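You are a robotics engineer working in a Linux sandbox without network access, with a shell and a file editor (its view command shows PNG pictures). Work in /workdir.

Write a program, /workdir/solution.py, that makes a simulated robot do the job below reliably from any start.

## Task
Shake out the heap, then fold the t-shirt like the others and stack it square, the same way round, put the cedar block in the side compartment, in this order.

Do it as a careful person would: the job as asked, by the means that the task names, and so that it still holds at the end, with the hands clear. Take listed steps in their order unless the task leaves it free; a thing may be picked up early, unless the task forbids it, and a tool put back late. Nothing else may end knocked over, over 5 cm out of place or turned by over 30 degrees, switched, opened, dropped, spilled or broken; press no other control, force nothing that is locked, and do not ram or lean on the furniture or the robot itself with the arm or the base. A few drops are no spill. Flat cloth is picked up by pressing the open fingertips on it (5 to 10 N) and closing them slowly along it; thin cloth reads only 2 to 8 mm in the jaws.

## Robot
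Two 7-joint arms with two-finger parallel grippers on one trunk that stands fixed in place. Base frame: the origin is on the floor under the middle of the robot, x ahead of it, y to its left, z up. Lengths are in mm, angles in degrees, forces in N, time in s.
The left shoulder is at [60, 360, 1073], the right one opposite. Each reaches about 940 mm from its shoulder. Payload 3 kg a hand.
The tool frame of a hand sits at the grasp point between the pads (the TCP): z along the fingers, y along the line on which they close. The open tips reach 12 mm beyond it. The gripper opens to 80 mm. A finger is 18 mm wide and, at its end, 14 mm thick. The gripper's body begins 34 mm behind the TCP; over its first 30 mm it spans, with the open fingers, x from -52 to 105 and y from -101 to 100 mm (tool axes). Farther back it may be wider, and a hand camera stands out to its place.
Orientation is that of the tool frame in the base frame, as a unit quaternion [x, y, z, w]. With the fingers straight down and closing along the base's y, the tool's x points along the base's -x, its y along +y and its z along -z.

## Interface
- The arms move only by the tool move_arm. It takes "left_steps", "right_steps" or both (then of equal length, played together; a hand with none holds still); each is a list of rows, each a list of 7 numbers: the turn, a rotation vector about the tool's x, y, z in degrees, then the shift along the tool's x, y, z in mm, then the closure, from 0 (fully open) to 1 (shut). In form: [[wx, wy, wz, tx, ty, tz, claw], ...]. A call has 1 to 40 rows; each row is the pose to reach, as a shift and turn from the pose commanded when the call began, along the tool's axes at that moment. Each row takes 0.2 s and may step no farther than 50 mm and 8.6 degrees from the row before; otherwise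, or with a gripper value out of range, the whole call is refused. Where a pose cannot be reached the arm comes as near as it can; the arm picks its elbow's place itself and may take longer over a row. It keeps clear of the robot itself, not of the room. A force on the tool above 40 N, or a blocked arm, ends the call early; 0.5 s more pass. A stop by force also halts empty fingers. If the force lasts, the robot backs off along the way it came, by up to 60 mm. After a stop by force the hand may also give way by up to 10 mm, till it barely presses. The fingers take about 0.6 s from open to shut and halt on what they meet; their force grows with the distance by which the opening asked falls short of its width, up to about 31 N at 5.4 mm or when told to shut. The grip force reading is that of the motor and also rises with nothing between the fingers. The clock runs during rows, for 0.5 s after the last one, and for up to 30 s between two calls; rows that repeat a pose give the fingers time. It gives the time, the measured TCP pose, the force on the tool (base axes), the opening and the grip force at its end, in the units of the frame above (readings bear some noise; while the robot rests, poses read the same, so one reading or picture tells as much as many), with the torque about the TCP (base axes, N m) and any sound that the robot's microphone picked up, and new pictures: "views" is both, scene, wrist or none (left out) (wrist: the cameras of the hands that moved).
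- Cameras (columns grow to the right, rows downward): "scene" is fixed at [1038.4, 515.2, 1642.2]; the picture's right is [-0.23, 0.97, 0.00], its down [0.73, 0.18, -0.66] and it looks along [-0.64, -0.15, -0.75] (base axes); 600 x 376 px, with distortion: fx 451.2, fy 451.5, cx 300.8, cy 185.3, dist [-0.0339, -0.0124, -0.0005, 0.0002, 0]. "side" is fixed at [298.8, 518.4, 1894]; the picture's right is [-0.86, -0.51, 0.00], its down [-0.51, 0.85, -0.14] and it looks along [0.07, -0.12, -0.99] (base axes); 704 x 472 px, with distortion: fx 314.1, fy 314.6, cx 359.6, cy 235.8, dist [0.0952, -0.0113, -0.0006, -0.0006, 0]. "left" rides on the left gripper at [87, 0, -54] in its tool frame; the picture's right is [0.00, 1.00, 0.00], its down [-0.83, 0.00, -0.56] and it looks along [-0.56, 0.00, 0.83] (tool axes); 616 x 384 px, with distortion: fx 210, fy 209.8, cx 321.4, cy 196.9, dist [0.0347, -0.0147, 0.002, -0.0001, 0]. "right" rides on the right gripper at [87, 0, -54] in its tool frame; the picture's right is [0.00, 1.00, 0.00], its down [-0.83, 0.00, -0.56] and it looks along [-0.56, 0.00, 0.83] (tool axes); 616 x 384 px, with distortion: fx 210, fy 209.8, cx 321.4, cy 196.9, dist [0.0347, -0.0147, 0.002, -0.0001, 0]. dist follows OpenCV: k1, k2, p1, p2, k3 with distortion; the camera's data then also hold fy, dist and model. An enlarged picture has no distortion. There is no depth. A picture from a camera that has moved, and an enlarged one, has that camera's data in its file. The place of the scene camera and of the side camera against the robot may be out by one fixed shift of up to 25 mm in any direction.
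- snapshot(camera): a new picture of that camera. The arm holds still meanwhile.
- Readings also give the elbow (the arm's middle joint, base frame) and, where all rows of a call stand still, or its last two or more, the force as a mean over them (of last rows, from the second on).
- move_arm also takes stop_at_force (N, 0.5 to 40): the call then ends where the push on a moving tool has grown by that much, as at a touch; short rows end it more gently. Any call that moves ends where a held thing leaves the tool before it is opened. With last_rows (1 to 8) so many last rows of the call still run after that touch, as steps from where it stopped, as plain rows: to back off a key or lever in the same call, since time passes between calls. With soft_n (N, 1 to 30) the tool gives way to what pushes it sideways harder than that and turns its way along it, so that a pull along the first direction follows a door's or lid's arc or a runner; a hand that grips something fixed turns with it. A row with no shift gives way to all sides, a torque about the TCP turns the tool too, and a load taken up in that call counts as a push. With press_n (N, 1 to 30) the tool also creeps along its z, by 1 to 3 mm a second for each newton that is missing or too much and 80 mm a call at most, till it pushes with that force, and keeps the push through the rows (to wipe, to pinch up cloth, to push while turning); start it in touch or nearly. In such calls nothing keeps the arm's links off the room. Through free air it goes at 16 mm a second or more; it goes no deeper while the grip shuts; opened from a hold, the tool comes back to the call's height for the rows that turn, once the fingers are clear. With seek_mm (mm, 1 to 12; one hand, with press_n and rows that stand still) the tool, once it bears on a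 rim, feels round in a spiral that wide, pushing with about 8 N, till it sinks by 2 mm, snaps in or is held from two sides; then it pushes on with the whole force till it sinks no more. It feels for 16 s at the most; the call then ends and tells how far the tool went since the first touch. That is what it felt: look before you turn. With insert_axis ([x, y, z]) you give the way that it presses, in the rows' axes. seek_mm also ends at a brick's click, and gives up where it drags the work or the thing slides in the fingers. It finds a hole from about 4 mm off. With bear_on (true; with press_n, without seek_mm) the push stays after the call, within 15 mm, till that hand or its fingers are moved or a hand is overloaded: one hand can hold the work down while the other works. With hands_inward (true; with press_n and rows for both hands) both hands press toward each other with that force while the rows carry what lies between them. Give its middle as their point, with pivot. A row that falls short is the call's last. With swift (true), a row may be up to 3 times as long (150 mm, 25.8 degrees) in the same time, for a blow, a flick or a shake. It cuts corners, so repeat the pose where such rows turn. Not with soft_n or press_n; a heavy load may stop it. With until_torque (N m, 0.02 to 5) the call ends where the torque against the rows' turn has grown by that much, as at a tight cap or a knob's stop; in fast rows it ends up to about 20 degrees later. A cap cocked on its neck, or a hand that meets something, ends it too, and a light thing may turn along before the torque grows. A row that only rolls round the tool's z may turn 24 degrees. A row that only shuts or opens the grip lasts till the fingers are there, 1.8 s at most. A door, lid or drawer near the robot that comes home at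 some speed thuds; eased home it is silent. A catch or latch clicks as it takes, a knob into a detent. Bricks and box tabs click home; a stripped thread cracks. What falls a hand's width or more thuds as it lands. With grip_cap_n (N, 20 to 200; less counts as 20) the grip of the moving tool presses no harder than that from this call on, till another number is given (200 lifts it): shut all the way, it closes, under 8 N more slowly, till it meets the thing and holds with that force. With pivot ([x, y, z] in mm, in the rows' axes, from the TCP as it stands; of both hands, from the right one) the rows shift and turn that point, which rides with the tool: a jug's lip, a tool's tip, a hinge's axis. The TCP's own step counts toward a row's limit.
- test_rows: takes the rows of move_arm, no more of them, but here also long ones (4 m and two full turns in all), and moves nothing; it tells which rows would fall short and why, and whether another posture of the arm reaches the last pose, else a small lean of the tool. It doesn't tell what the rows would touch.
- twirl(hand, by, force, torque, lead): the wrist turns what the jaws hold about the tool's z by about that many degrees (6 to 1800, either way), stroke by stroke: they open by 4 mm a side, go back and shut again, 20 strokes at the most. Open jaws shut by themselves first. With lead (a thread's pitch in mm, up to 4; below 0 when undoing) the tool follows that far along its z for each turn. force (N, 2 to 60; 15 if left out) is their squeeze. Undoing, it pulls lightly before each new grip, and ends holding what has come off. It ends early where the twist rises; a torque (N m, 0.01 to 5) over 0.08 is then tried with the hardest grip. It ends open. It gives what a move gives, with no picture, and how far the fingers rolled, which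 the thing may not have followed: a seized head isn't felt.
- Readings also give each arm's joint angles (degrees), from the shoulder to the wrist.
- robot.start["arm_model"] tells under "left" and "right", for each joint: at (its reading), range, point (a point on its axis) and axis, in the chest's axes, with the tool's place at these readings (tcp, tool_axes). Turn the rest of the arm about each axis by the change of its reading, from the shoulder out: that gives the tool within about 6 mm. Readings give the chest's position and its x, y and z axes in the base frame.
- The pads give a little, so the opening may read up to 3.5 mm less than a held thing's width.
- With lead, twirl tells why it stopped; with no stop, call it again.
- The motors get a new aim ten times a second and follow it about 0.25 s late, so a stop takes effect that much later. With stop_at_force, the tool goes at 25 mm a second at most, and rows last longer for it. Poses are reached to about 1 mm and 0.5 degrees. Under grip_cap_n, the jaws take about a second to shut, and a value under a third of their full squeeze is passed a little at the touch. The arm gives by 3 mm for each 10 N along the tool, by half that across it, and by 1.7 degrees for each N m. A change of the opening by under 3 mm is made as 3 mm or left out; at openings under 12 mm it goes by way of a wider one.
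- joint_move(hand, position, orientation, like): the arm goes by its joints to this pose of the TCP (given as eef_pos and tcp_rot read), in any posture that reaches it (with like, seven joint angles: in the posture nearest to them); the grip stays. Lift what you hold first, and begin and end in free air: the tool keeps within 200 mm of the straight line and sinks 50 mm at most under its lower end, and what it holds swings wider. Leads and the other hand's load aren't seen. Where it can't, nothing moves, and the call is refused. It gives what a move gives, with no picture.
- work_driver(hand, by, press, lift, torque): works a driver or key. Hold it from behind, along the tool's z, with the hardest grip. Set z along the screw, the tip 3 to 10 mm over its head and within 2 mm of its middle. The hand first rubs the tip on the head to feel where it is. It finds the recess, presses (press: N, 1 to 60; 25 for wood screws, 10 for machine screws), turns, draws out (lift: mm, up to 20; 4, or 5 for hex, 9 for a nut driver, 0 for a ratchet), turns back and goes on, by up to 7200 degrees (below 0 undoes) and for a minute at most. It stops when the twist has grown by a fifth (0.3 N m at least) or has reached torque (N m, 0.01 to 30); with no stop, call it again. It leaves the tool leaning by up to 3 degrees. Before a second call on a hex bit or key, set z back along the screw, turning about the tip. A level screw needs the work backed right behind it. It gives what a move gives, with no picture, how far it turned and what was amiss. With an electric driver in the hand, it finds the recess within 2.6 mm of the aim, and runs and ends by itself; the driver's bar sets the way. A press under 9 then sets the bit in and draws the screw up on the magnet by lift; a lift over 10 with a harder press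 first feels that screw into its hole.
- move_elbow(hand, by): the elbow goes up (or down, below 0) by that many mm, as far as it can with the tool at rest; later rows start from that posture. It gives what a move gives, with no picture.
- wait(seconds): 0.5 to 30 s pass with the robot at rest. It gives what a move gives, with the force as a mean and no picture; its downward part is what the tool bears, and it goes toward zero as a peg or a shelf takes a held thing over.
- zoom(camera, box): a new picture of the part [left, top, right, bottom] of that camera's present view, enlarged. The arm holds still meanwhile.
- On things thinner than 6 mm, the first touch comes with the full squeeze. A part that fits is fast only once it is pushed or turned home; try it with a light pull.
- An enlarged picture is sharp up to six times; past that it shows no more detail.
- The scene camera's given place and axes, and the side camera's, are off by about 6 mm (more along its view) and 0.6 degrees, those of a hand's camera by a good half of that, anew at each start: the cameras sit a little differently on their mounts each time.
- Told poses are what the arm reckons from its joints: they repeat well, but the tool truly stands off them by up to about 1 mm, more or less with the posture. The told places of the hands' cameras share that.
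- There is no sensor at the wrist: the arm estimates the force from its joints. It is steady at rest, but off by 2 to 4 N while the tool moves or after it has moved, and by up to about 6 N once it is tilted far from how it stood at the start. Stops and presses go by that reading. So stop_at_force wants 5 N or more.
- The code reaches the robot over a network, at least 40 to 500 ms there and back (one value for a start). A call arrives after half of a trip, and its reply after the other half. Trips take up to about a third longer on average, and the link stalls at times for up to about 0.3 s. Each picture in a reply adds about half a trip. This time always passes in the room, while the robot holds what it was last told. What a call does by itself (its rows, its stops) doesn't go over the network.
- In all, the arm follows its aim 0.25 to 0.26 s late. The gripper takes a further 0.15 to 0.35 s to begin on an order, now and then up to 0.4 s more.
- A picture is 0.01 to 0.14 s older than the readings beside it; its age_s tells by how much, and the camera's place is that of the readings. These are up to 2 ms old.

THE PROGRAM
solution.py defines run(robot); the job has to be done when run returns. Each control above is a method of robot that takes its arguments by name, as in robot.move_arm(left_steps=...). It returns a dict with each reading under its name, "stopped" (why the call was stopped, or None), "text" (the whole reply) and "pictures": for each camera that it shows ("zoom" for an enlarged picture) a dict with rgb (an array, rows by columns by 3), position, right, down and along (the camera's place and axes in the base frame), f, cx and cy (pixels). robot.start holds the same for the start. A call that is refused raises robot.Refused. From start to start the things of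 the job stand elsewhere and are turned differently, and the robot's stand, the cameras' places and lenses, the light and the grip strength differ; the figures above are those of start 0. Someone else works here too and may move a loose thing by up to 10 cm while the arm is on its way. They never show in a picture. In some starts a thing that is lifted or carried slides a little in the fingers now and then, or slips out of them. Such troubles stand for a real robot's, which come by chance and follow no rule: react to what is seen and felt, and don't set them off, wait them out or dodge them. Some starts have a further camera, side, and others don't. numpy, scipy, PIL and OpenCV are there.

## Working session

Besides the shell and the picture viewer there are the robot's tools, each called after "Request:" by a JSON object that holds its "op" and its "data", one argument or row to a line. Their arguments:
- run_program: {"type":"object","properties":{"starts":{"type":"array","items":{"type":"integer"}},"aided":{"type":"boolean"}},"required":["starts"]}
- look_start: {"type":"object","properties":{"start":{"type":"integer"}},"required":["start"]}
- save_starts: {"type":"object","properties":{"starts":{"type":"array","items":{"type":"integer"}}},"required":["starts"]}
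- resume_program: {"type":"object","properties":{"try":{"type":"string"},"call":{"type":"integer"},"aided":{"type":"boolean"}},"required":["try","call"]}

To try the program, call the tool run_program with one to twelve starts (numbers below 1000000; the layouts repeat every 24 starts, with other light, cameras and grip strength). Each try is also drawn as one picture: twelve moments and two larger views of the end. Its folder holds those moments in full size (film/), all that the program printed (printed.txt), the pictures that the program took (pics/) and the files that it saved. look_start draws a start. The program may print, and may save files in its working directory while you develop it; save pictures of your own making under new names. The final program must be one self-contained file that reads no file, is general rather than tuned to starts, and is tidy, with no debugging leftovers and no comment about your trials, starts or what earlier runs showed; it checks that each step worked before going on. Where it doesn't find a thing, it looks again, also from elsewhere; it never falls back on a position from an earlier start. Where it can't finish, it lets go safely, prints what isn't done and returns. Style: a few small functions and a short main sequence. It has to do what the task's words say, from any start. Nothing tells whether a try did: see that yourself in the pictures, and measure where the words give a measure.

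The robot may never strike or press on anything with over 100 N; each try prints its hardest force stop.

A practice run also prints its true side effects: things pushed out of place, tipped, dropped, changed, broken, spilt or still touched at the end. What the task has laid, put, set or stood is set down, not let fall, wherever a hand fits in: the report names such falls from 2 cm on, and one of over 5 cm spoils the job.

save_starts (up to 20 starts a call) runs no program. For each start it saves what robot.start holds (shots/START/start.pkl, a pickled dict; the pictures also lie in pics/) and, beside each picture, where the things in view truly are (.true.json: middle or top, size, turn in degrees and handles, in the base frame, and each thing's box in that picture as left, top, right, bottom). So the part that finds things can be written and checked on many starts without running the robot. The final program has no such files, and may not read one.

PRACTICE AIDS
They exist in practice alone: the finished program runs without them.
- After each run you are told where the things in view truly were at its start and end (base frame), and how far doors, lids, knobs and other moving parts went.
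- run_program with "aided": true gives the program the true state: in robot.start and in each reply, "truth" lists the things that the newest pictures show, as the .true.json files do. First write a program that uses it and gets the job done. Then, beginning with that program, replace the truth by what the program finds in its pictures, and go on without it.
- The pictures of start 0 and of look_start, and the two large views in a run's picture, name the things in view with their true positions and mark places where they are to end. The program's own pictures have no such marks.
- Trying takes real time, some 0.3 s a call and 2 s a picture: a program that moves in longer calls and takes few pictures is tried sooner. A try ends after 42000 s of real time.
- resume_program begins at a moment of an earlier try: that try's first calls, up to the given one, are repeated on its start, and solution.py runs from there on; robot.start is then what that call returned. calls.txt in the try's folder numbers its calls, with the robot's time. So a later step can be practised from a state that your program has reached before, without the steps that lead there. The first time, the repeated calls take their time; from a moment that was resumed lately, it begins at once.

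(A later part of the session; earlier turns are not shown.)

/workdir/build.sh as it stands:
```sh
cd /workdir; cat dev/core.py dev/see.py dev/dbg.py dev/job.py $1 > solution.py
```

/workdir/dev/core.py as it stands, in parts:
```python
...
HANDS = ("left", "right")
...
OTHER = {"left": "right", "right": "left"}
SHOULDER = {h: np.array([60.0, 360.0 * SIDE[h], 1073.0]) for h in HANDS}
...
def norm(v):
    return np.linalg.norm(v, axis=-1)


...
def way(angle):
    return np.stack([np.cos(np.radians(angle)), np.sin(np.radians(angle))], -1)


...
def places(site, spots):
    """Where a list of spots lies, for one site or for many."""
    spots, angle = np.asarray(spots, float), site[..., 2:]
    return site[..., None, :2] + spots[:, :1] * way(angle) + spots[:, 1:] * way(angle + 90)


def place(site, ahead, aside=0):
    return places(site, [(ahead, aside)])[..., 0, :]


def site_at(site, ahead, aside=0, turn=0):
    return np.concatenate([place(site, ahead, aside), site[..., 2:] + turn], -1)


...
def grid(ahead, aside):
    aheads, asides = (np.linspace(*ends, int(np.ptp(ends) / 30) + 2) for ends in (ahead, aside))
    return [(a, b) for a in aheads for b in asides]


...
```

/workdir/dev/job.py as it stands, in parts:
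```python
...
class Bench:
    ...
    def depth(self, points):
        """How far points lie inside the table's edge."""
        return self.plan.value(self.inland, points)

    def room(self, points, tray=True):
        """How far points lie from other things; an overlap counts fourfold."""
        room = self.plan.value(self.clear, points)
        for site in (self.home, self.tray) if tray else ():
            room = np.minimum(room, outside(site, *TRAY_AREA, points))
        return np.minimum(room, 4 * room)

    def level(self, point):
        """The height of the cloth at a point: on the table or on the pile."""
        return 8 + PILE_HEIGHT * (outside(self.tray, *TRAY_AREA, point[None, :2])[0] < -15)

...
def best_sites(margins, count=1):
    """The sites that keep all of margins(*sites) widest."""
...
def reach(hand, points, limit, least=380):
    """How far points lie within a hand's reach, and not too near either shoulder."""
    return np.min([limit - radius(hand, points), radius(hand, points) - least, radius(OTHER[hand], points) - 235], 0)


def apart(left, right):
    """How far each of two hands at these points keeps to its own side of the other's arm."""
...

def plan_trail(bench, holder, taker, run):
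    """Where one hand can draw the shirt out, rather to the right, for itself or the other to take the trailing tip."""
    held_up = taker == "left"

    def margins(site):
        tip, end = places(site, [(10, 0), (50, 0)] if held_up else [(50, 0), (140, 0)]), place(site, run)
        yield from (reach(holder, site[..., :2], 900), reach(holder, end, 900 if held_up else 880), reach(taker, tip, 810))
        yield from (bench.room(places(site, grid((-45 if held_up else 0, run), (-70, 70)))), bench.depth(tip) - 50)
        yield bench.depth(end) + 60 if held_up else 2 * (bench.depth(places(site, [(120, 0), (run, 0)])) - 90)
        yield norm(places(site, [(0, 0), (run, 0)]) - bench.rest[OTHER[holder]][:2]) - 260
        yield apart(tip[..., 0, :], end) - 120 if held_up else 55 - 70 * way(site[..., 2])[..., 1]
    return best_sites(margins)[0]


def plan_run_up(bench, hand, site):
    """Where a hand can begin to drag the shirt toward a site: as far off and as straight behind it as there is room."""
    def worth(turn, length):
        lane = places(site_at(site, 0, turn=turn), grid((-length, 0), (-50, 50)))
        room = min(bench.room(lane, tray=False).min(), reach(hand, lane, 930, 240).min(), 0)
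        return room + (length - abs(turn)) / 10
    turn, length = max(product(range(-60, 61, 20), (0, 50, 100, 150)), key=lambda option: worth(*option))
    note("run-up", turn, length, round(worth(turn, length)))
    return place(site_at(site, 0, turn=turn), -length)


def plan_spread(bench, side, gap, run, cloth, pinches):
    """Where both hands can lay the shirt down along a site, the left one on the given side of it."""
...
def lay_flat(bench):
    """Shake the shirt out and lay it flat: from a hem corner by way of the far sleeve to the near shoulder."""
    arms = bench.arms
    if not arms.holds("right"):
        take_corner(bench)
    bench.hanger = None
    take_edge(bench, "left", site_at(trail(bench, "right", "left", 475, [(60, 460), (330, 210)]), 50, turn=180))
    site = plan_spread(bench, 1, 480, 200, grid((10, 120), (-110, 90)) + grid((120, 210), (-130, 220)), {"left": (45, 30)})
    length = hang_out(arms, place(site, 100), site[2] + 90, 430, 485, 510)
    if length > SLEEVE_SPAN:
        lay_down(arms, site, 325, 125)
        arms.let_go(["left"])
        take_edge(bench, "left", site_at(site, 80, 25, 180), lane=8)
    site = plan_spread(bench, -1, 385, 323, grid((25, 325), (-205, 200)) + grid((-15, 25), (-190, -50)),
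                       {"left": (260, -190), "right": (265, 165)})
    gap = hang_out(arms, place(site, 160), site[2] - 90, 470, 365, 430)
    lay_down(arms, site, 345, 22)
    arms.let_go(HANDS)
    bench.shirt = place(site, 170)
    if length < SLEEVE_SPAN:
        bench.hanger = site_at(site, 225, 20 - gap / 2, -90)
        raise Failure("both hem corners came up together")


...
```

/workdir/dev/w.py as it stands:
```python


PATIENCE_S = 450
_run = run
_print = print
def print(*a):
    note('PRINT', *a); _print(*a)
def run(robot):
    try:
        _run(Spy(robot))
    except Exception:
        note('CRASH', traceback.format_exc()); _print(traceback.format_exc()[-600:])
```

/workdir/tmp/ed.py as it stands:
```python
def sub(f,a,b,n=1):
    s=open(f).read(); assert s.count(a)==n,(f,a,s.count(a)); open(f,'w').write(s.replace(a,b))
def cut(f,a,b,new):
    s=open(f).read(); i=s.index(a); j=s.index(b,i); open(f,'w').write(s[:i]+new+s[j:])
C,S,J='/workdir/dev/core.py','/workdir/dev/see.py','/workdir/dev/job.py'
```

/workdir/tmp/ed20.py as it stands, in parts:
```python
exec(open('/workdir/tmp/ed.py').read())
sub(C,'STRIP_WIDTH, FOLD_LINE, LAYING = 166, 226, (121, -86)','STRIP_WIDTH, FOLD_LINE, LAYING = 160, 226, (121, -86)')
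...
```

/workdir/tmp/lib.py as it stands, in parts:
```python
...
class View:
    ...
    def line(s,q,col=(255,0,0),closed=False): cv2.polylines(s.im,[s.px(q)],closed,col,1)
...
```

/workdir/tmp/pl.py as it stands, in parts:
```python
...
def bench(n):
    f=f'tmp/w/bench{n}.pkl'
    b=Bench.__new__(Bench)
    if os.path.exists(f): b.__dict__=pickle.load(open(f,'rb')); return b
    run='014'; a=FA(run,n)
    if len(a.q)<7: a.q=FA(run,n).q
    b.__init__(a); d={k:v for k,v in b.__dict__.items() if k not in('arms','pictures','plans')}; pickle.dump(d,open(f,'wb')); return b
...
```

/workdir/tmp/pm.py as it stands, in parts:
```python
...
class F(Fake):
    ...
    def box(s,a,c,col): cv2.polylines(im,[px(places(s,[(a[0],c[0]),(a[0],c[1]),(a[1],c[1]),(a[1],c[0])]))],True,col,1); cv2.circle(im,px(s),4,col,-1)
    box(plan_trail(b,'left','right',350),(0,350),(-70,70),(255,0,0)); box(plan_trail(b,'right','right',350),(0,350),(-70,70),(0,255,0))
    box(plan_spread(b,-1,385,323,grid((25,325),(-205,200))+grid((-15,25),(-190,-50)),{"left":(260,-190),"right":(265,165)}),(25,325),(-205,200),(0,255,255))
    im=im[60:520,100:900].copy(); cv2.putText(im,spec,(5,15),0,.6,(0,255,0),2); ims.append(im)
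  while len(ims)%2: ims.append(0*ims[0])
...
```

```bash
cd /workdir && python3 - <<'EOF'
exec(open('/workdir/tmp/ed.py').read())
cut(J,'def plan_trail(','def plan_run_up','''def plan_trail(bench, holder, taker, run):
    """Where one hand can draw the shirt out, for itself or the other to take the trailing tip."""
    held_up = taker == "left"

    def margins(site):
        tip, end = places(site, [(10, 0), (50, 0)] if held_up else [(50, 0), (140, 0)]), place(site, run)
        yield from (reach(holder, site[..., :2], 900), reach(holder, end, 900 if held_up else 880), reach(taker, tip, 810))
        yield from (bench.room(places(site, grid((-45, run) if held_up else (0, run + 50), (-70, 70)))), bench.depth(tip) - 50)
        yield bench.depth(end) + 60 if held_up else 2 * (bench.depth(places(site, [(120, 0), (run, 0)])) - 90)
        yield norm(places(site, [(0, 0), (run, 0)]) - bench.rest[OTHER[holder]][:2]) - 260
        if holder == "right":
            yield apart(tip[..., 0, :], end) - 120 if held_up else 55 - 70 * way(site[..., 2])[..., 1]
    return best_sites(margins)[0]


''')
sub(J,'grid((120, 210), (-130, 220))','grid((120, 210), (-230, 220))')
f='/workdir/tmp/pm.py'
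sub(f,"    im=im[60:520","    box(plan_spread(b,1,480,200,grid((10,120),(-110,90))+grid((120,210),(-230,220)),{'left':(45,30)}),(120,210),(-230,220),(255,0,255)); box(plan_trail(b,'right','left',330),(-45,330),(-70,70),(255,255,255))\n    im=im[60:520")
EOF
sh build.sh dev/w.py; python3 tmp/pm.py 018:144 018:147 019:169 019:170 019:172 019:173 019:176 019:179 019:183 019:181 2>&1 | tail -62 | cut -c1-160; python3 -c "
import cv2; im=cv2.imread('/workdir/tmp/a.png'); cv2.imwrite('/workdir/tmp/a.png',cv2.resize(im,None,fx=.8,fy=.8,interpolation=cv2.INTER_AREA))"
```

```text
018:144
    site [563.7 183.  -16.8] [154  -4  -2   0   1 -12 269]
    site [626.4 205.9 -44.3] [ 99   2  -4   5  38  -1 746 104]
    site [606.4 578.3 180.8] [ 83 -11  68   0  22 115 241 -10 -13]
    site [374.9 642.3 -11.3] [165  37  73  40 154  94 226]
    site [722.1 159.4 -64.6] [ 58  66  84  67  56  70 843 195]
018:147
    site [597.4 236.6 -45. ] [171  12   2   9  45  10 162]
    site [603.8 229.3 -45. ] [ 98  18   2  19  44   8 702 105]
    site [560.  623.  186.1] [ 69 -32  53  -7  15  99 205 -21 -19]
    site [356.4 670.1 -11.6] [160  24  50  27 162  99 230]
    site [695.4 183.7 -62.9] [ 64  76 116  76  61  85 794 196]
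019:169
    site [520.2  18.   47.1] [193 176  76  74 104 224 185]
    site [ 555.7 -281.2  -95.9] [122 153 105  39  91  49 663 125]
    site [784.4  30.7 137.3] [ 40 201 150  20  70 148 281 197  33]
    site [562.8 277.5 -40.8] [ 88 192 193  70 161 184 175]
    site [ 687.1  204.6 -149.1] [ 56 144 171  59 195  64 175  85]
019:170
    site [701.1 -35.1  90. ] [147 237  18  25  55  30 104]
    site [ 767.8 -286.9  -97.2] [188 162 108  49 100  56 660 124]
    site [930.7 139.1 173.8] [ 23  11 262  24  46 177  52 117   9]
    site [659.7 209.7  -7. ] [ 70  72 344  51 120 150  67]
    site [673.3 256.5 -66.2] [ 30  90 159  34  31 270 118 200]
019:172
    site [673.4 -70.7  88.7] [151 247  59  50  73  68  68]
    site [ 715.9 -337.6  -98.5] [244 195 161  40  93  44 680 124]
    site [ 903.5  130.3 -186. ] [ 50  39 263  25  67 205  64 145  26]
    site [646.5 166.9 -10.8] [ 72 120 344  54 144 151  95]
    site [658.6 238.3 -72. ] [ 54 144 173  57  56 268 108 222]
019:173
    site [658.4   2.3  90. ] [203 218  29  34  60  41 141]
    site [ 694.9 -232.3  -95. ] [252 237 175  42  85  50 629 125]
    site [901.7 167.1 170.8] [ 43  37 253  23  58 194  82 123  21]
    site [611.6 293.1 -26.1] [ 61 184 254  47  84 202  72]
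    site [626.3 289.7 -53. ] [ 38  43 198  35  34 337 114 195]
019:176
    site [ 427.7 -321.8   57.9] [125 205  22   4   8  11   1]
    site [566.1  13.7 -98.7] [249  74 159  44  99  52 593 124]
    site [ 760.5  409.  -192.6] [136  37 136  21  63 189 107  30  25]
    site [494.1 551.9 -33.3] [114  67  59  46 106 145 107]
    site [521.6 -62.5 -92.8] [169  67 151  61  73 116 670 200]
019:179
    site [ 549.4 -116.8   31.4] [217  39 124  42  38 116  49]
    site [584.2  53.5 -40.8] [232  70 102  63  68 162  81 101]
    site [ 886.1  -65.3 -174.5] [ 74  64 275  53  99 202  60 208  85]
    site [591.7 -80.5  -9.8] [ 94 113 417  66 135  94  92]
    site [ 672.    31.2 -100.9] [174 174  99  79 109 162  82 283]
019:183
    site [573.1 -67.1  38.5] [232  66  80  54  62 154  87]
    site [ 663.7 -387.9  -95. ] [224 194 195  41  97  50 657 125]
    site [865.8  51.8 168.1] [ 61 117 263  23  67 214 105 214  27]
    site [578.8 181.3 -44.6] [ 57 130 225  42  61 208  87]
    site [612.7 193.3 -55.6] [118 109 193  61  68 359  85 191]
019:181
    site [ 428.7 -331.1   58.4] [117 202  21   4   5   3  -3]
    site [565.5  14.7 -97.9] [249  78 160  43  96  52 620 124]
    site [ 760.6  401.7 -193. ] [137  42 137  16  55 187 105  35  20]
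    site [478.2 562.7 -29.5] [124  65  68  49  93 135  87]
    site [527.1 -61.5 -94. ] [174  65 149  60  74 117 696 200]
```

View /workdir/tmp/a.png

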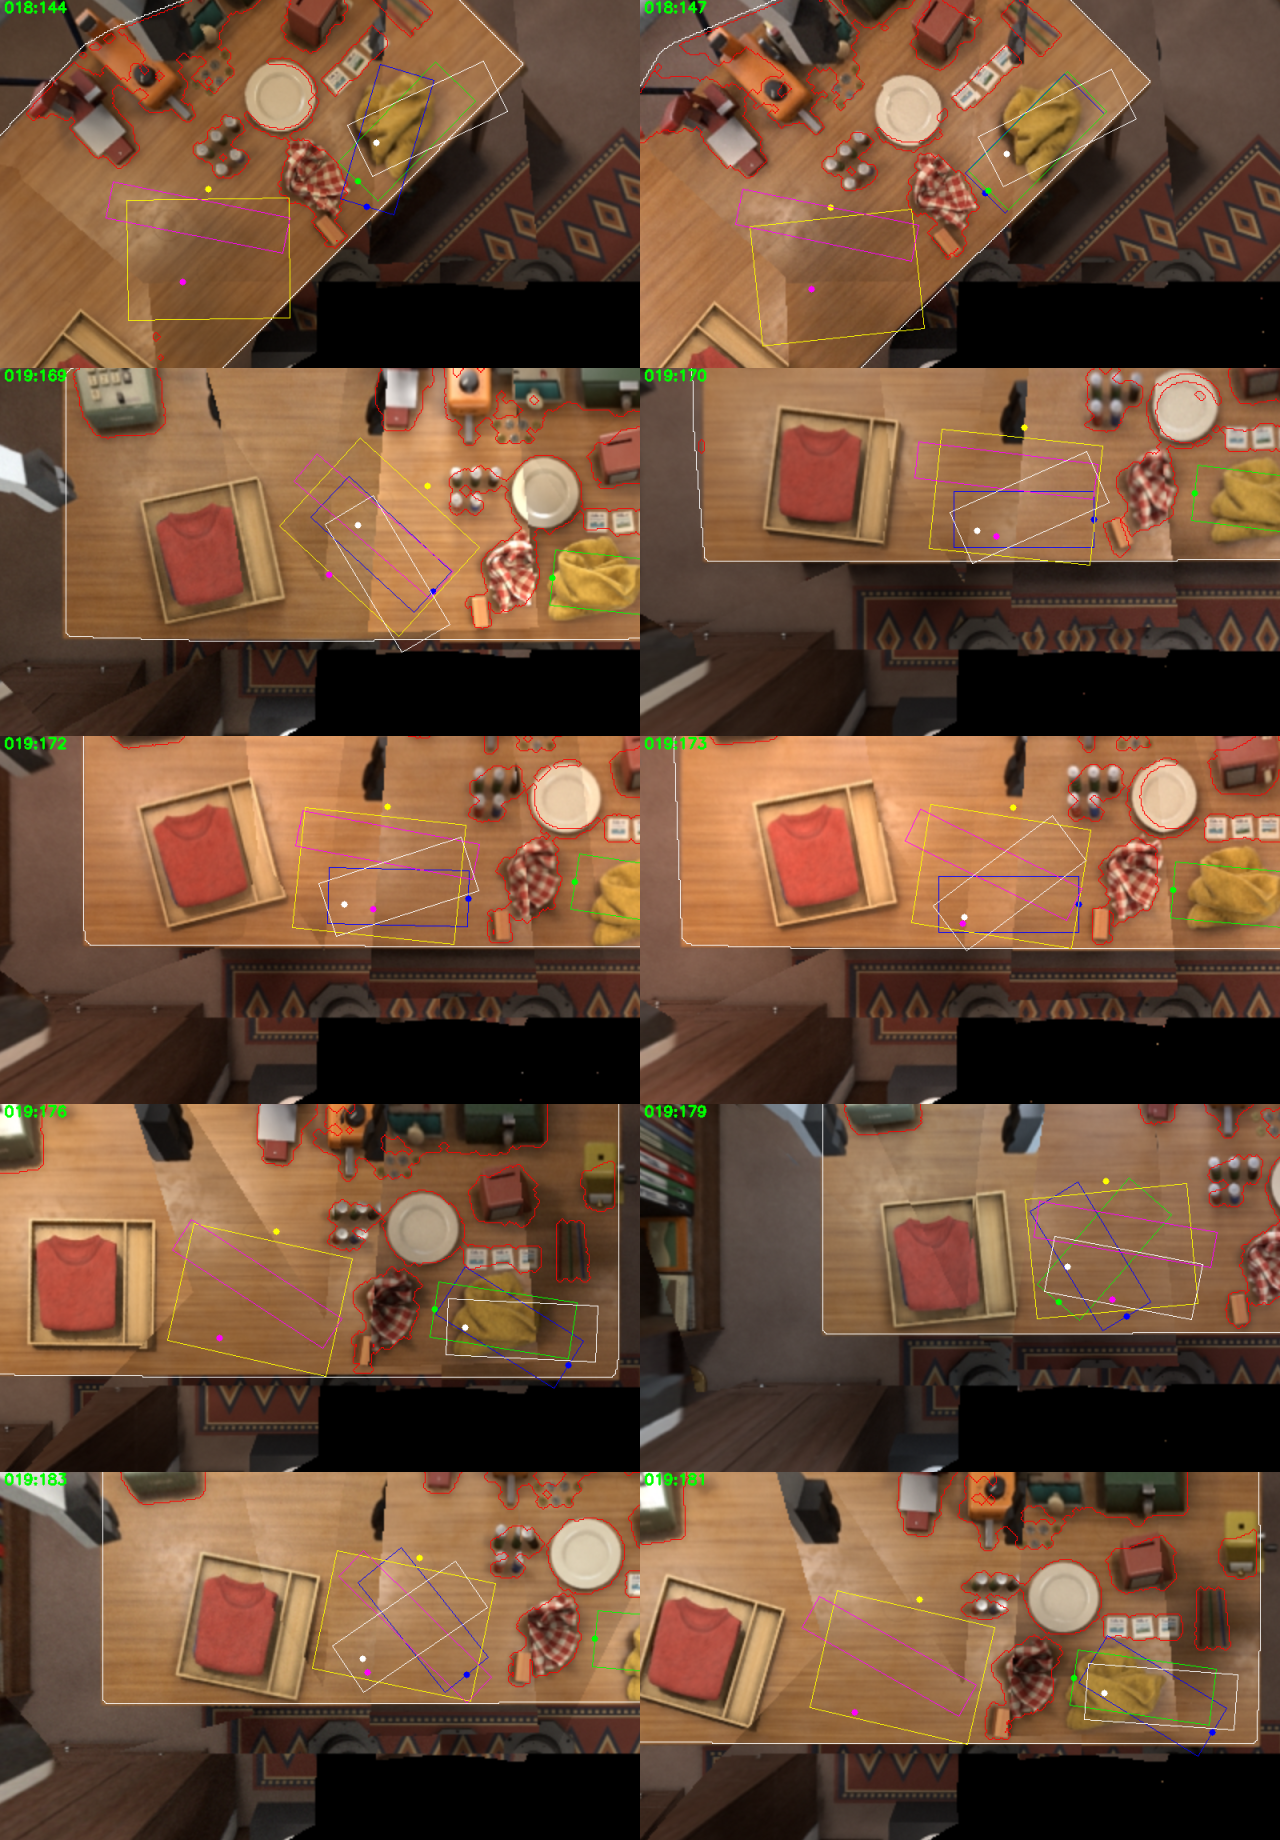

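```bash
cd /workdir && python3 - <<'EOF'
exec(open('/workdir/tmp/ed.py').read())
sub(J,'''        yield norm(places(site, [(0, 0), (run, 0)]) - bench.rest[OTHER[holder]][:2]) - 260
''','''        yield bench.leeway(holder, places(site, [(0, 0), (150, 0)])) - 220
''')
sub(J,'''    def level(self, point):''','''    def leeway(self, hand, points):
        """How far points lie from the other hand's arm at its rest."""
        arm = np.linspace(SHOULDER[OTHER[hand]][:2], self.rest[OTHER[hand]][:2], 7)
        return norm(points[..., None, :] - arm).min(-1)

    def level(self, point):''')
sub(J,'''        lane = places(site_at(site, 0, turn=turn), grid((-length, 0), (-50, 50)))
        room = min(bench.room(lane, tray=False).min(), reach(hand, lane, 930, 240).min(), 0)
        return room + (length - abs(turn)) / 10
''','''        entry = site_at(site, 0, turn=turn)
        start, lane = place(entry, -length), places(entry, grid((-length, 0), (-50, 50)))
        room = min(bench.room(lane, tray=False).min(), reach(hand, start, 900, 280), bench.leeway(hand, start) - 215, 0)
        return room + (length - abs(turn)) / 10
''')
f='/workdir/tmp/pm.py'
cut(f,"    box(plan_trail(b,'left'","    im=im[60:520","""    for h,t,run,col in(('left','right',350,(255,0,0)),('right','right',350,(0,255,0)),('right','left',330,(255,255,255))):
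        s=plan_trail(b,h,t,run); box(s,(0,run),(-70,70),col); cv2.line(im,px(s),px(plan_run_up(b,h,s)),col,2)
    for h in HANDS: cv2.line(im,px(SHOULDER[h]),px(b.rest[h]),(0,255,255),2)
""")
EOF
sh build.sh dev/w.py; python3 tmp/pm.py 018:144 018:147 019:169 019:170 019:172 019:173 019:176 019:179 019:183 019:181 2>&1 | tail -72 | cut -c1-160 | tr '\n' ' ' | sed -e 's/  */ /g' -e 's/ \(01[89]:\)/\n\1/g'; python3 -c "
import cv2; im=cv2.imread('/workdir/tmp/a.png'); cv2.imwrite('/workdir/tmp/a.png',cv2.resize(im,None,fx=.75,fy=.75,interpolation=cv2.INTER_AREA))"
```

```text
018:144 site [563.7 183. -16.8] [154 -4 -2 0 1 -12 319] run-up 20 150 13 site [626.4 205.9 -44.3] [ 99 2 -4 5 38 -1 367 104] run-up 0 0 0 site [722.1 159.4 -64.6] [ 58 66 84 67 56 70 472 195] run-up 0 100 10
018:147 site [597.4 236.6 -45. ] [171 12 2 9 45 10 309] run-up 0 0 0 site [603.8 229.3 -45. ] [ 98 18 2 19 44 8 339 105] run-up 0 0 0 site [695.4 183.7 -62.9] [ 64 76 116 76 61 85 439 196] run-up 0 100 10
019:169 site [519.5 18.1 47.1] [193 177 76 74 104 222 186] run-up -20 150 13 site [ 555.3 -282. -95.8] [121 154 105 39 91 48 574 125] run-up 0 0 0 site [ 686.6 205.7 -148.9] [ 56 144 172 59 194 64 190 86] run-up 0 50 5
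019:170 site [701.1 -34.8 90. ] [147 237 18 25 55 30 144] run-up 0 0 0 site [ 767.8 -286.9 -97.2] [188 162 108 49 100 56 650 124] run-up 0 0 0 site [673.6 256.2 -66.3] [ 30 90 159 33 32 270 114 200] run-up 40 150 11
019:172 site [675.5 -71. 89. ] [149 247 58 50 74 71 107] run-up 0 50 5 site [ 715.5 -337.8 -98.3] [244 194 161 40 93 44 662 124] run-up 0 0 0 site [658.7 237.3 -72.1] [ 54 145 173 56 56 268 106 222] run-up 0 100 10
019:173 site [658.9 1.8 90. ] [202 219 29 34 61 42 180] run-up 0 0 0 site [ 694.9 -232.3 -94.9] [252 236 175 42 85 50 586 125] run-up 0 0 0 site [626.7 290.3 -53.1] [ 37 43 198 35 35 337 84 195] run-up 60 150 9
019:176 site [564.8 19.1 -98. ] [229 55 162 39 99 60 44] run-up 0 0 0 site [565.6 13.6 -98.8] [249 73 158 44 98 51 385 124] run-up 0 0 0 site [522.2 -61.9 -93.1] [170 66 151 62 74 117 406 200] run-up 40 150 11
019:179 site [632. 108.5 -90.1] [245 50 101 54 78 66 135] run-up 0 150 15 site [604.7 75.3 -60. ] [203 148 118 63 76 142 74 116] run-up 40 150 11 site [660.1 44.1 -84. ] [177 259 103 83 107 247 111 205] run-up 40 150 11
019:183 site [573.1 -67.2 38.5] [232 66 81 54 62 154 105] run-up 0 150 15 site [ 663.4 -387.5 -95. ] [224 195 196 41 97 51 658 125] run-up 0 0 0 site [651.9 215.9 -98.1] [ 74 220 194 63 95 165 71 234] run-up 0 50 5
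019:181 site [568.6 19.6 -98.2] [232 54 165 39 99 58 44] run-up 0 0 0 site [565.1 14.6 -97.8] [249 78 160 43 96 52 387 124] run-up 0 0 0 site [526.6 -61.9 -93.9] [174 66 149 60 73 117 409 200] run-up 40 150 11 
```

View /workdir/tmp/a.png

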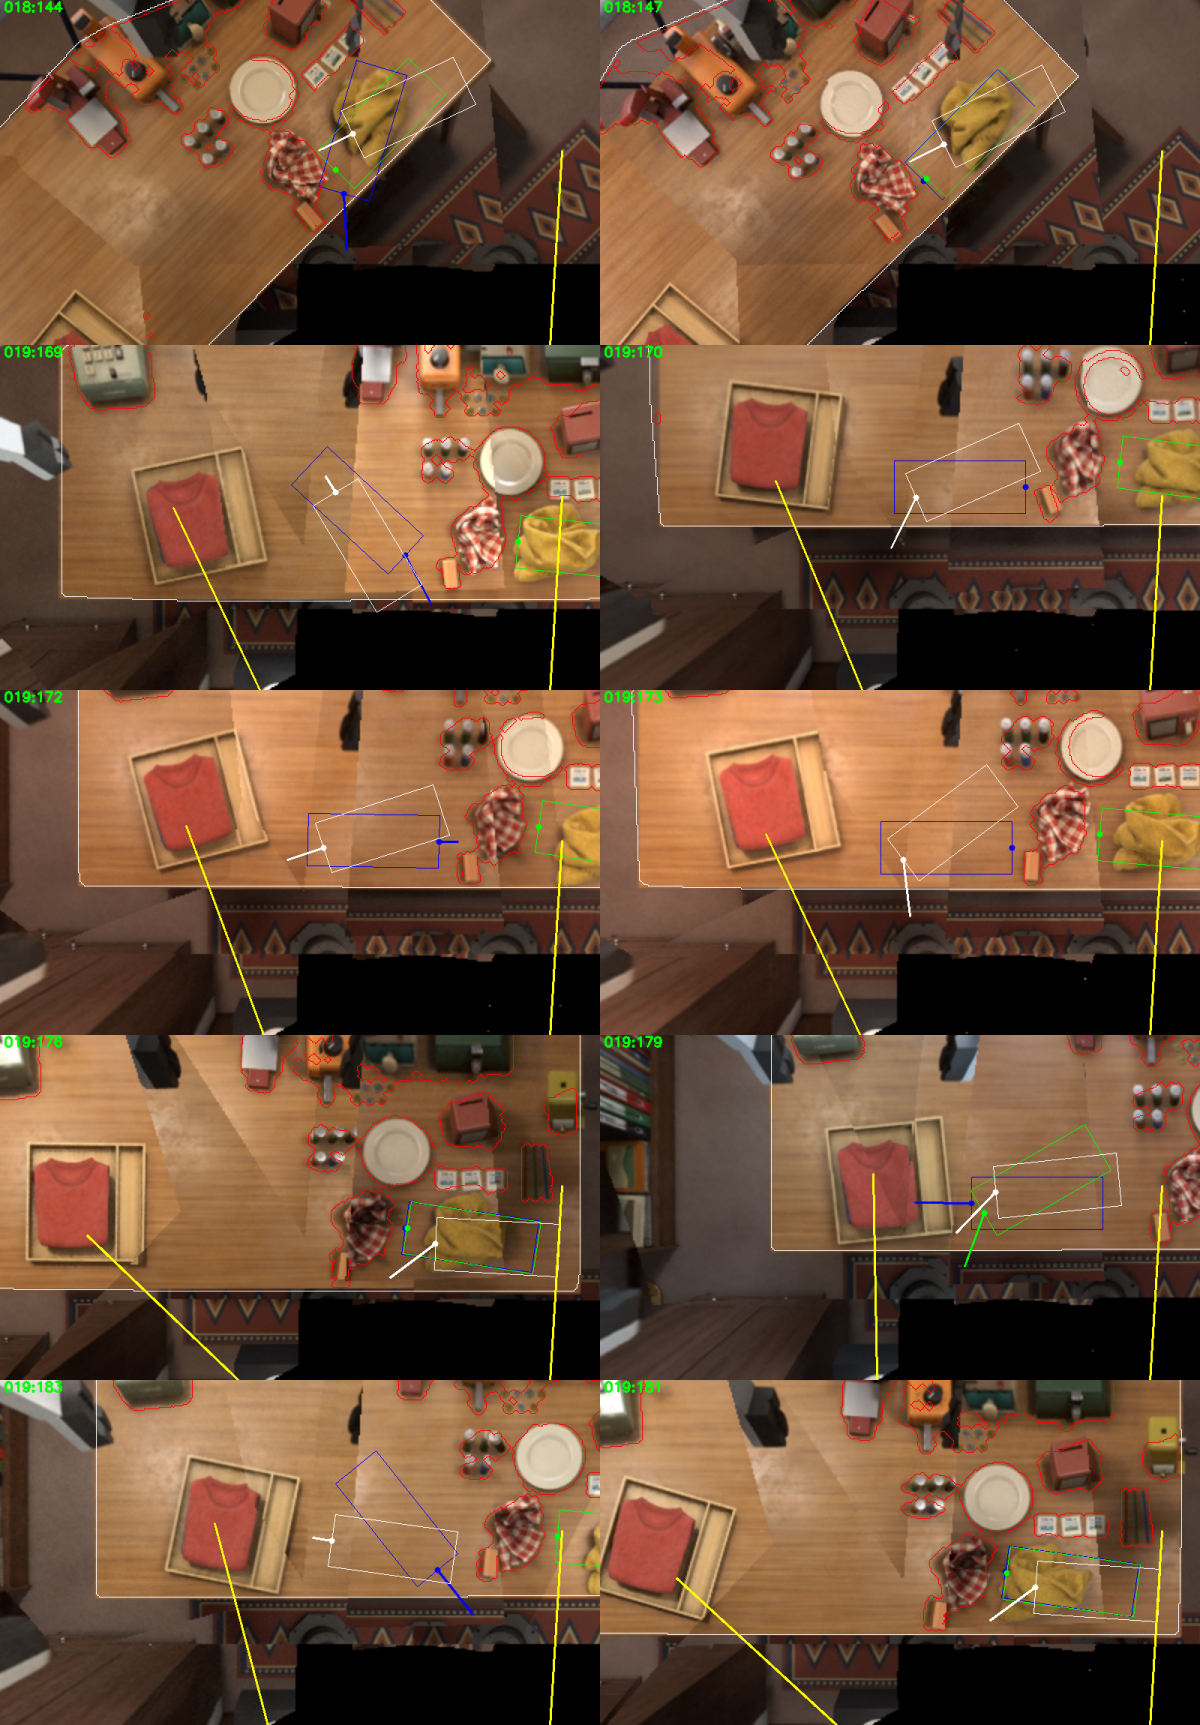

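```bash
cd /workdir; ls dev; cat dev/core.py
```

```text
core.py
core_014.py
core_016.py
core_018.py
core_019.py
core_old.py
d1.py
d2.py
dbg.py
e1.py
e2.py
e3.py
e4.py
e5.py
e6.py
e7.py
ex.py
g1.py
job.py
job_014.py
job_016.py
job_018.py
job_019.py
kin.py
lib0.py
p1.py
see.py
see_014.py
see_016.py
see_018.py
see_019.py
w.py
w19.py
w20t.py
"""Shake out a t-shirt, fold it, stack it on the pile and put the cedar block away.

Lengths are in mm and angles in degrees, in the base frame; heights count from the table top.
A hand's pose is the vector [x, y, z, yaw, lean_x, lean_y, claw]: yaw is the heading in which its
camera looks, and the lean is the level direction in which its fingers point, times their angle
from straight down. A site is [x, y, heading]; a spot is (ahead, leftward) from a site.
"""
from contextlib import suppress
from itertools import product

import cv2
import numpy as np
from scipy import ndimage
from scipy.spatial.transform import Rotation

TABLE = 780.0
TRAY_HEIGHT, TRAY_FLOOR, TRAY_WALL, COMPARTMENT = 22, 5, 146, 113
PILE_HEIGHT, FOLDED_SIZE = 46, np.array([229, 189])
BLOCK = (70, 34, 22)
SLEEVE_SPAN = 450
STRIP_WIDTH, FOLD_LINE, LAYING = 160, 226, (121, -86)
LIFT_GAP, LIFT_TILT, LIFT_SKEW = 116, 14, -2
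STRIP_AREA, TRAY_AREA = ((-200, 226), (-88, 88)), ((-150, 155), (-150, 150))
PATIENCE_S = 750

HANDS = ("left", "right")
SIDE = {"left": 1, "right": -1}
OTHER = {"left": "right", "right": "left"}
SHOULDER = {h: np.array([60.0, 360.0 * SIDE[h], 1073.0]) for h in HANDS}
MIN_SPAN, MAX_SPAN = 240.0, 706.0
ELBOW_OUT = np.array([-1, 0.2, 1, 0, -1, 0.25, 0.7])
CAMERA = np.array([87, 0, -54])
HAND_CORNERS = np.array([[x, y, z] for x, w, z in ((-32, 101, -34), (32, 101, -34), (105, 30, -38), (-52, 25, -34))
                         for y in (-w, w)], float)
OPEN, WIDE, BROAD, PINCH, LOOSE, SHUT = 0.0, 0.15, 0.27, 0.5, 0.7, 1.0


class Failure(Exception):
    """A step did not work."""


# ---------------------------------------------------------------- geometry

def norm(v):
    return np.linalg.norm(v, axis=-1)


def unit(v):
    return np.asarray(v, float) / np.maximum(norm(v), 1e-9)[..., None]


def way(angle):
    return np.stack([np.cos(np.radians(angle)), np.sin(np.radians(angle))], -1)


def heading(v):
    return np.degrees(np.arctan2(v[1], v[0]))


def wrap(angle, period=360):
    return (angle + period / 2) % period - period / 2


def above(xy, height):
    return np.array([xy[0], xy[1], TABLE + height])


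def places(site, spots):
    """Where a list of spots lies, for one site or for many."""
    spots, angle = np.asarray(spots, float), site[..., 2:]
    return site[..., None, :2] + spots[:, :1] * way(angle) + spots[:, 1:] * way(angle + 90)


def place(site, ahead, aside=0):
    return places(site, [(ahead, aside)])[..., 0, :]


def site_at(site, ahead, aside=0, turn=0):
    return np.concatenate([place(site, ahead, aside), site[..., 2:] + turn], -1)


def spots_of(site, points):
    """(ahead, leftward) of a list of points, from one site or from many."""
    offset = points - site[..., None, :2]
    return [(offset * way(site[..., 2:] + turn)).sum(-1) for turn in (0, 90)]


def spot_of(site, point):
    return np.ravel(spots_of(site, point[None, :2]))


def grid(ahead, aside):
    aheads, asides = (np.linspace(*ends, int(np.ptp(ends) / 30) + 2) for ends in (ahead, aside))
    return [(a, b) for a in aheads for b in asides]


def outside(site, ahead, aside, points):
    """How far points lie outside a rectangle of spots."""
    a, b = spots_of(site, points)
    return np.max([min(ahead) - a, a - max(ahead), min(aside) - b, b - max(aside)], 0)


# ---------------------------------------------------------------- poses

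def pose(point, yaw, lean=(0, 0), claw=OPEN):
    return np.array([*point, yaw, *lean, claw], float)


def shifted(q, by=(0, 0, 0), claw=None):
    return pose(q[:3] + by, q[3], q[4:6], q[6] if claw is None else claw)


def rotation(q):
    lean = cv2.Rodrigues(np.radians([q[5], -q[4], 0.0]))[0]
    (c, s) = way(q[3])
    return lean @ np.array([[-c, -s, 0], [-s, c, 0], [0, 0, -1]])


def radius(hand, point):
    return norm(np.asarray(point)[..., :2] - SHOULDER[hand][:2])


def azimuth(hand, point):
    return heading(point[:2] - SHOULDER[hand][:2])


def span(hand, q):
    """Distance from the shoulder to the wrist's middle."""
    fingers = rotation(q)[:, 2]
    flange = q[:3] - 207 * fingers - SHOULDER[hand]
    along = flange @ fingers
    return np.hypot(along, norm(flange - along * fingers) - 88)


def feasible_yaw(hand, point, yaw):
    """The nearest yaw that the last joint allows."""
    out = azimuth(hand, point)
    return out + SIDE[hand] * np.clip(SIDE[hand] * (yaw - out), -180, 90)


def posture(hand, q):
    """Joint angles that reach about this pose with the elbow straight up."""
    fingers = rotation(q)[:, 2]
    flange = q[:3] - 207 * fingers - SHOULDER[hand]
    tilt = q[4:6] @ unit(flange[:2])
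    wrist = np.array([norm(flange[:2]), flange[2]]) - 88 * way(tilt)
    far = np.clip(norm(wrist), 200, 718)
    upper = 75.4 - heading(wrist) - np.degrees(np.arccos((far ** 2 - 47624) / (653.2 * far)))
    elbow = 206.8 - np.degrees(np.arccos((260960 - far ** 2) / 256577))
    return [-SIDE[hand] * heading(flange), upper, 0, elbow, 0, 180 - upper - elbow + tilt,
            SIDE[hand] * (q[3] - azimuth(hand, q))]


def reaching(hand, point, yaw, floor=0, lean=(0, 0)):
    """The holding pose at a point, drawn in if it is too far off.

    It leans outward as far as it must to reach, and to keep the wrist on the arm's own side.
    """
    out, least = way(azimuth(hand, point)), np.clip((40 - SIDE[hand] * point[1]) / 10, 3, 21)
    for pull in range(0, 400, 5):
        for angle in np.arange(least, 45 + (point[2] - TABLE) / 6, 3):
            q = pose(point - [*(out * pull), 0], feasible_yaw(hand, point, yaw), lean + out * angle, SHUT)
            q[2] = max(q[2], TABLE + floor + 8 - (HAND_CORNERS @ rotation(q)[2]).min())
            if span(hand, q) < MAX_SPAN:
                return q
    raise Failure("a place is out of reach")


def gripping(hand, point, closing, yaw_wish, twist=90, tilts=range(-36, 25, 3)):
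    """The pose whose fingertips come down level at a point and close along a heading, give or take a twist."""
    options = []
    for off in range(-twist, twist + 1, 10):
        for yaw in wrap(closing + 90, 180) + off + np.arange(-360, 361, 180):
            for tilt in tilts if abs(feasible_yaw(hand, point, yaw) - yaw) < 10 else ():
                q = pose(point, yaw, way(yaw) * tilt, PINCH)
                strain = max(span(hand, q) - MAX_SPAN, MIN_SPAN - span(hand, q), 0)
                if strain < 12:
                    options.append((2 * abs(off) + abs(tilt) + 0.4 * abs(wrap(yaw - yaw_wish)) + 5 * strain, q))
    if not options:
        raise Failure("a place to grip is out of reach")
    return min(options, key=lambda option: option[0])[1]


def viewing(hand, target, height, yaw=None):
    """The pose whose camera looks at a point from as nearly overhead as the arm reaches."""
    out = way(azimuth(hand, target))
    yaw = azimuth(hand, target) if yaw is None else feasible_yaw(hand, target, yaw)
    for back in range(int(min(radius(hand, target) - 400, 0)), 900, 15):
        q = pose((0, 0, 0), yaw, out * np.degrees(np.arctan2(back, height)) - 21 * way(yaw))
        q[:3] = target + [*(-out * back), height] - rotation(q) @ CAMERA
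        if span(hand, q) < MAX_SPAN - 15:
            return q
    raise Failure("a place is too far off to look at")


# ---------------------------------------------------------------- motion

def rows_between(start, stop, step):
    """Rows from one pose of each hand to another; they are short where a hand comes down near the table."""
    change, shares = stop - start, np.linspace(0, 1, 100)
    size = np.maximum(norm(change[:, :3]), 5.7 * (abs(change[:, 3]) + norm(change[:, 4:6])) * min(step / 30, 1)).max()
    low = np.maximum(TABLE + 75 - start[:, 2] - shares[:, None] * change[:, 2], 0).max(1)
    count = shares * size / step + (np.maximum.accumulate(low) - low[0]) / 25
    rows = start + np.interp(np.linspace(0, count[-1], int(count[-1]) + 2)[1:], count, shares)[:, None, None] * change
    rows[:, :, 6] = stop[:, 6]
    return list(rows)


class Arms:
    """The robot, moved through lists of poses."""

    def __init__(self, robot):
        self.robot, self.reply = robot, robot.start
        self.claw = dict.fromkeys(HANDS, OPEN)
        self.lens = {h: self.photo(h) for h in HANDS}

    def call(self, control, **arguments):
        try:
            return getattr(self.robot, control)(**arguments)
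        except self.robot.Refused as refusal:
            raise Failure(refusal) from None

    def __getitem__(self, hand):
        """The hand's measured pose."""
        point = np.array(self.reply[hand + "_eef_pos"], float)
        axes = Rotation.from_quat(self.reply[hand + "_tcp_rot"]).as_matrix()
        lean = unit(axes[:2, 2]) * np.degrees(np.arctan2(norm(axes[:2, 2]), -axes[2, 2]))
        upright = rotation(pose(point, 0, lean)).T @ axes
        guess = azimuth(hand, point) + SIDE[hand] * self.reply[hand + "_joint angles"][6]
        return pose(point, guess + wrap(-heading(upright[:, 0]) - guess), lean, self.claw[hand])

    def opening(self, hand):
        return self.reply[hand + "_opening"]

    def holds(self, hand, least=0.35):
        return self.claw[hand] == SHUT and self.opening(hand) > least

    def grip(self, hands, claw):
        """Open or shut the fingers and move nothing else."""
        self.reply = self.call("move_arm", **{h + "_steps": [[0, 0, 0, 0, 0, 0, claw]] for h in hands})
        self.claw.update(dict.fromkeys(hands, claw))

    def play(self, paths, **options):
        """Run equally long lists of up to 40 poses, one a row. Returns why they were stopped, if so."""
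        steps = {}
        for hand, path in paths.items():
            now = self[hand]
            axes = rotation(now)
            steps[hand + "_steps"] = [[*Rotation.from_matrix(axes.T @ rotation(q)).as_rotvec(degrees=True).tolist(),
                                       *((q[:3] - now[:3]) @ axes).tolist(), float(q[6])] for q in path]
        self.reply = self.call("move_arm", **steps, **options)
        self.claw.update({hand: path[-1][6] for hand, path in paths.items()})
        return self.reply["stopped"]

    def swing(self, hand, q, elbow_out):
        """Go to a pose by the joints, the elbow swung outward by an angle. Returns whether the hand got there."""
        with suppress(Failure):
            self.reply = self.call("joint_move", hand=hand, position=q[:3].tolist(),
                                   orientation=Rotation.from_matrix(rotation(q)).as_quat().tolist(),
                                   like=(posture(hand, q) + elbow_out * ELBOW_OUT).tolist())
            return norm(self[hand][:3] - q[:3]) < 10
        return False

    def move(self, goals, step=45.0, **options):
        """Take each hand through its list of poses, all in step. Returns True if a touch ended the move."""
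        hands = list(goals)
        stops = np.stack([goals[h] for h in hands], 1)
        if step > 48:
            options["swift"] = True
        parted = False
        for _ in range(6):
            rows, legs = [np.array([self[h] for h in hands])], []
            for leg, stop in enumerate(stops):
                rows += rows_between(rows[-1], stop, step)
                legs += [leg] * (len(rows) - 1 - len(legs))
            rows = np.array(rows[1:41])
            stopped = self.play(dict(zip(hands, rows.swapaxes(0, 1))), **options)
            if "other arm" in self.reply["text"] and not parted:
                parted = True
                for hand in (h for h in HANDS if self[h][2] > TABLE + 100):
                    self.swing(hand, self[hand], 35)
            elif stopped:
                if "stop_at_force" in options:
                    return True
                raise Failure(stopped)
            miss = norm(np.concatenate([rows, stops[-1:]])[:, :, :4] - [self[h][:4] for h in hands]).max(1)
            if miss[-1] < 10 and len(legs) <= 40:
                return False
            stops = stops[legs[np.argmin(miss[:-1])]:]
        raise Failure("an arm could not get where it was to go")

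    def go(self, hand, q, elbow_out=0):
        """Take an empty hand to a pose in free air, by the joints if it has to turn far or to shift its elbow."""
        if self[hand][2] < TABLE + 100:
            self.move({hand: [shifted(self[hand], (0, 0, 100))]})
        joints = self.reply[hand + "_joint angles"]
        by_joints = elbow_out or abs(q[3] - self[hand][3]) > 70 or abs(joints[2] * np.sin(np.radians(joints[1]))) > 12
        if not (by_joints and self.swing(hand, q, elbow_out) and self.claw[hand] == q[6]):
            self.move({hand: [q]}, step=90)

    def let_go(self, hands):
        """Open the fingers a little, and fully once they are clear."""
        self.grip(hands, LOOSE)
        clear = {h: shifted(self[h], (0, 0, 15) - 45 * rotation(self[h])[:, 2]) for h in hands}
        with suppress(Failure):
            self.move({h: [q, shifted(q, (0, 0, 70), OPEN)] for h, q in clear.items()})

    def photo(self, hand, centre=None, size=0):
        """A picture from a hand's camera, enlarged round a circle if one is given."""
        if centre is None:
            return self.call("snapshot", camera=hand)["pictures"][hand]
        q = self[hand]
        axes = rotation(q)
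        camera = dict(self.lens[hand], position=q[:3] + axes @ CAMERA,
                      right=axes[:, 1], down=axes @ [-0.83, 0, -0.56], along=axes @ [-0.56, 0, 0.83])
        pixels = project(camera, [centre + [*(way(a) * size), 0] for a in range(0, 360, 30)])
        frame = np.array(camera["rgb"].shape[1::-1])
        half = frame * np.clip((np.ptp(pixels, axis=0) / frame).max(), 0.17, 1) / 2
        middle = np.clip((pixels.min(0) + pixels.max(0)) / 2, half, frame - half)
        box = np.round([*(middle - half), *(middle + half)]).astype(int).tolist()
        return self.call("zoom", camera=hand, box=box)["pictures"]["zoom"]
```

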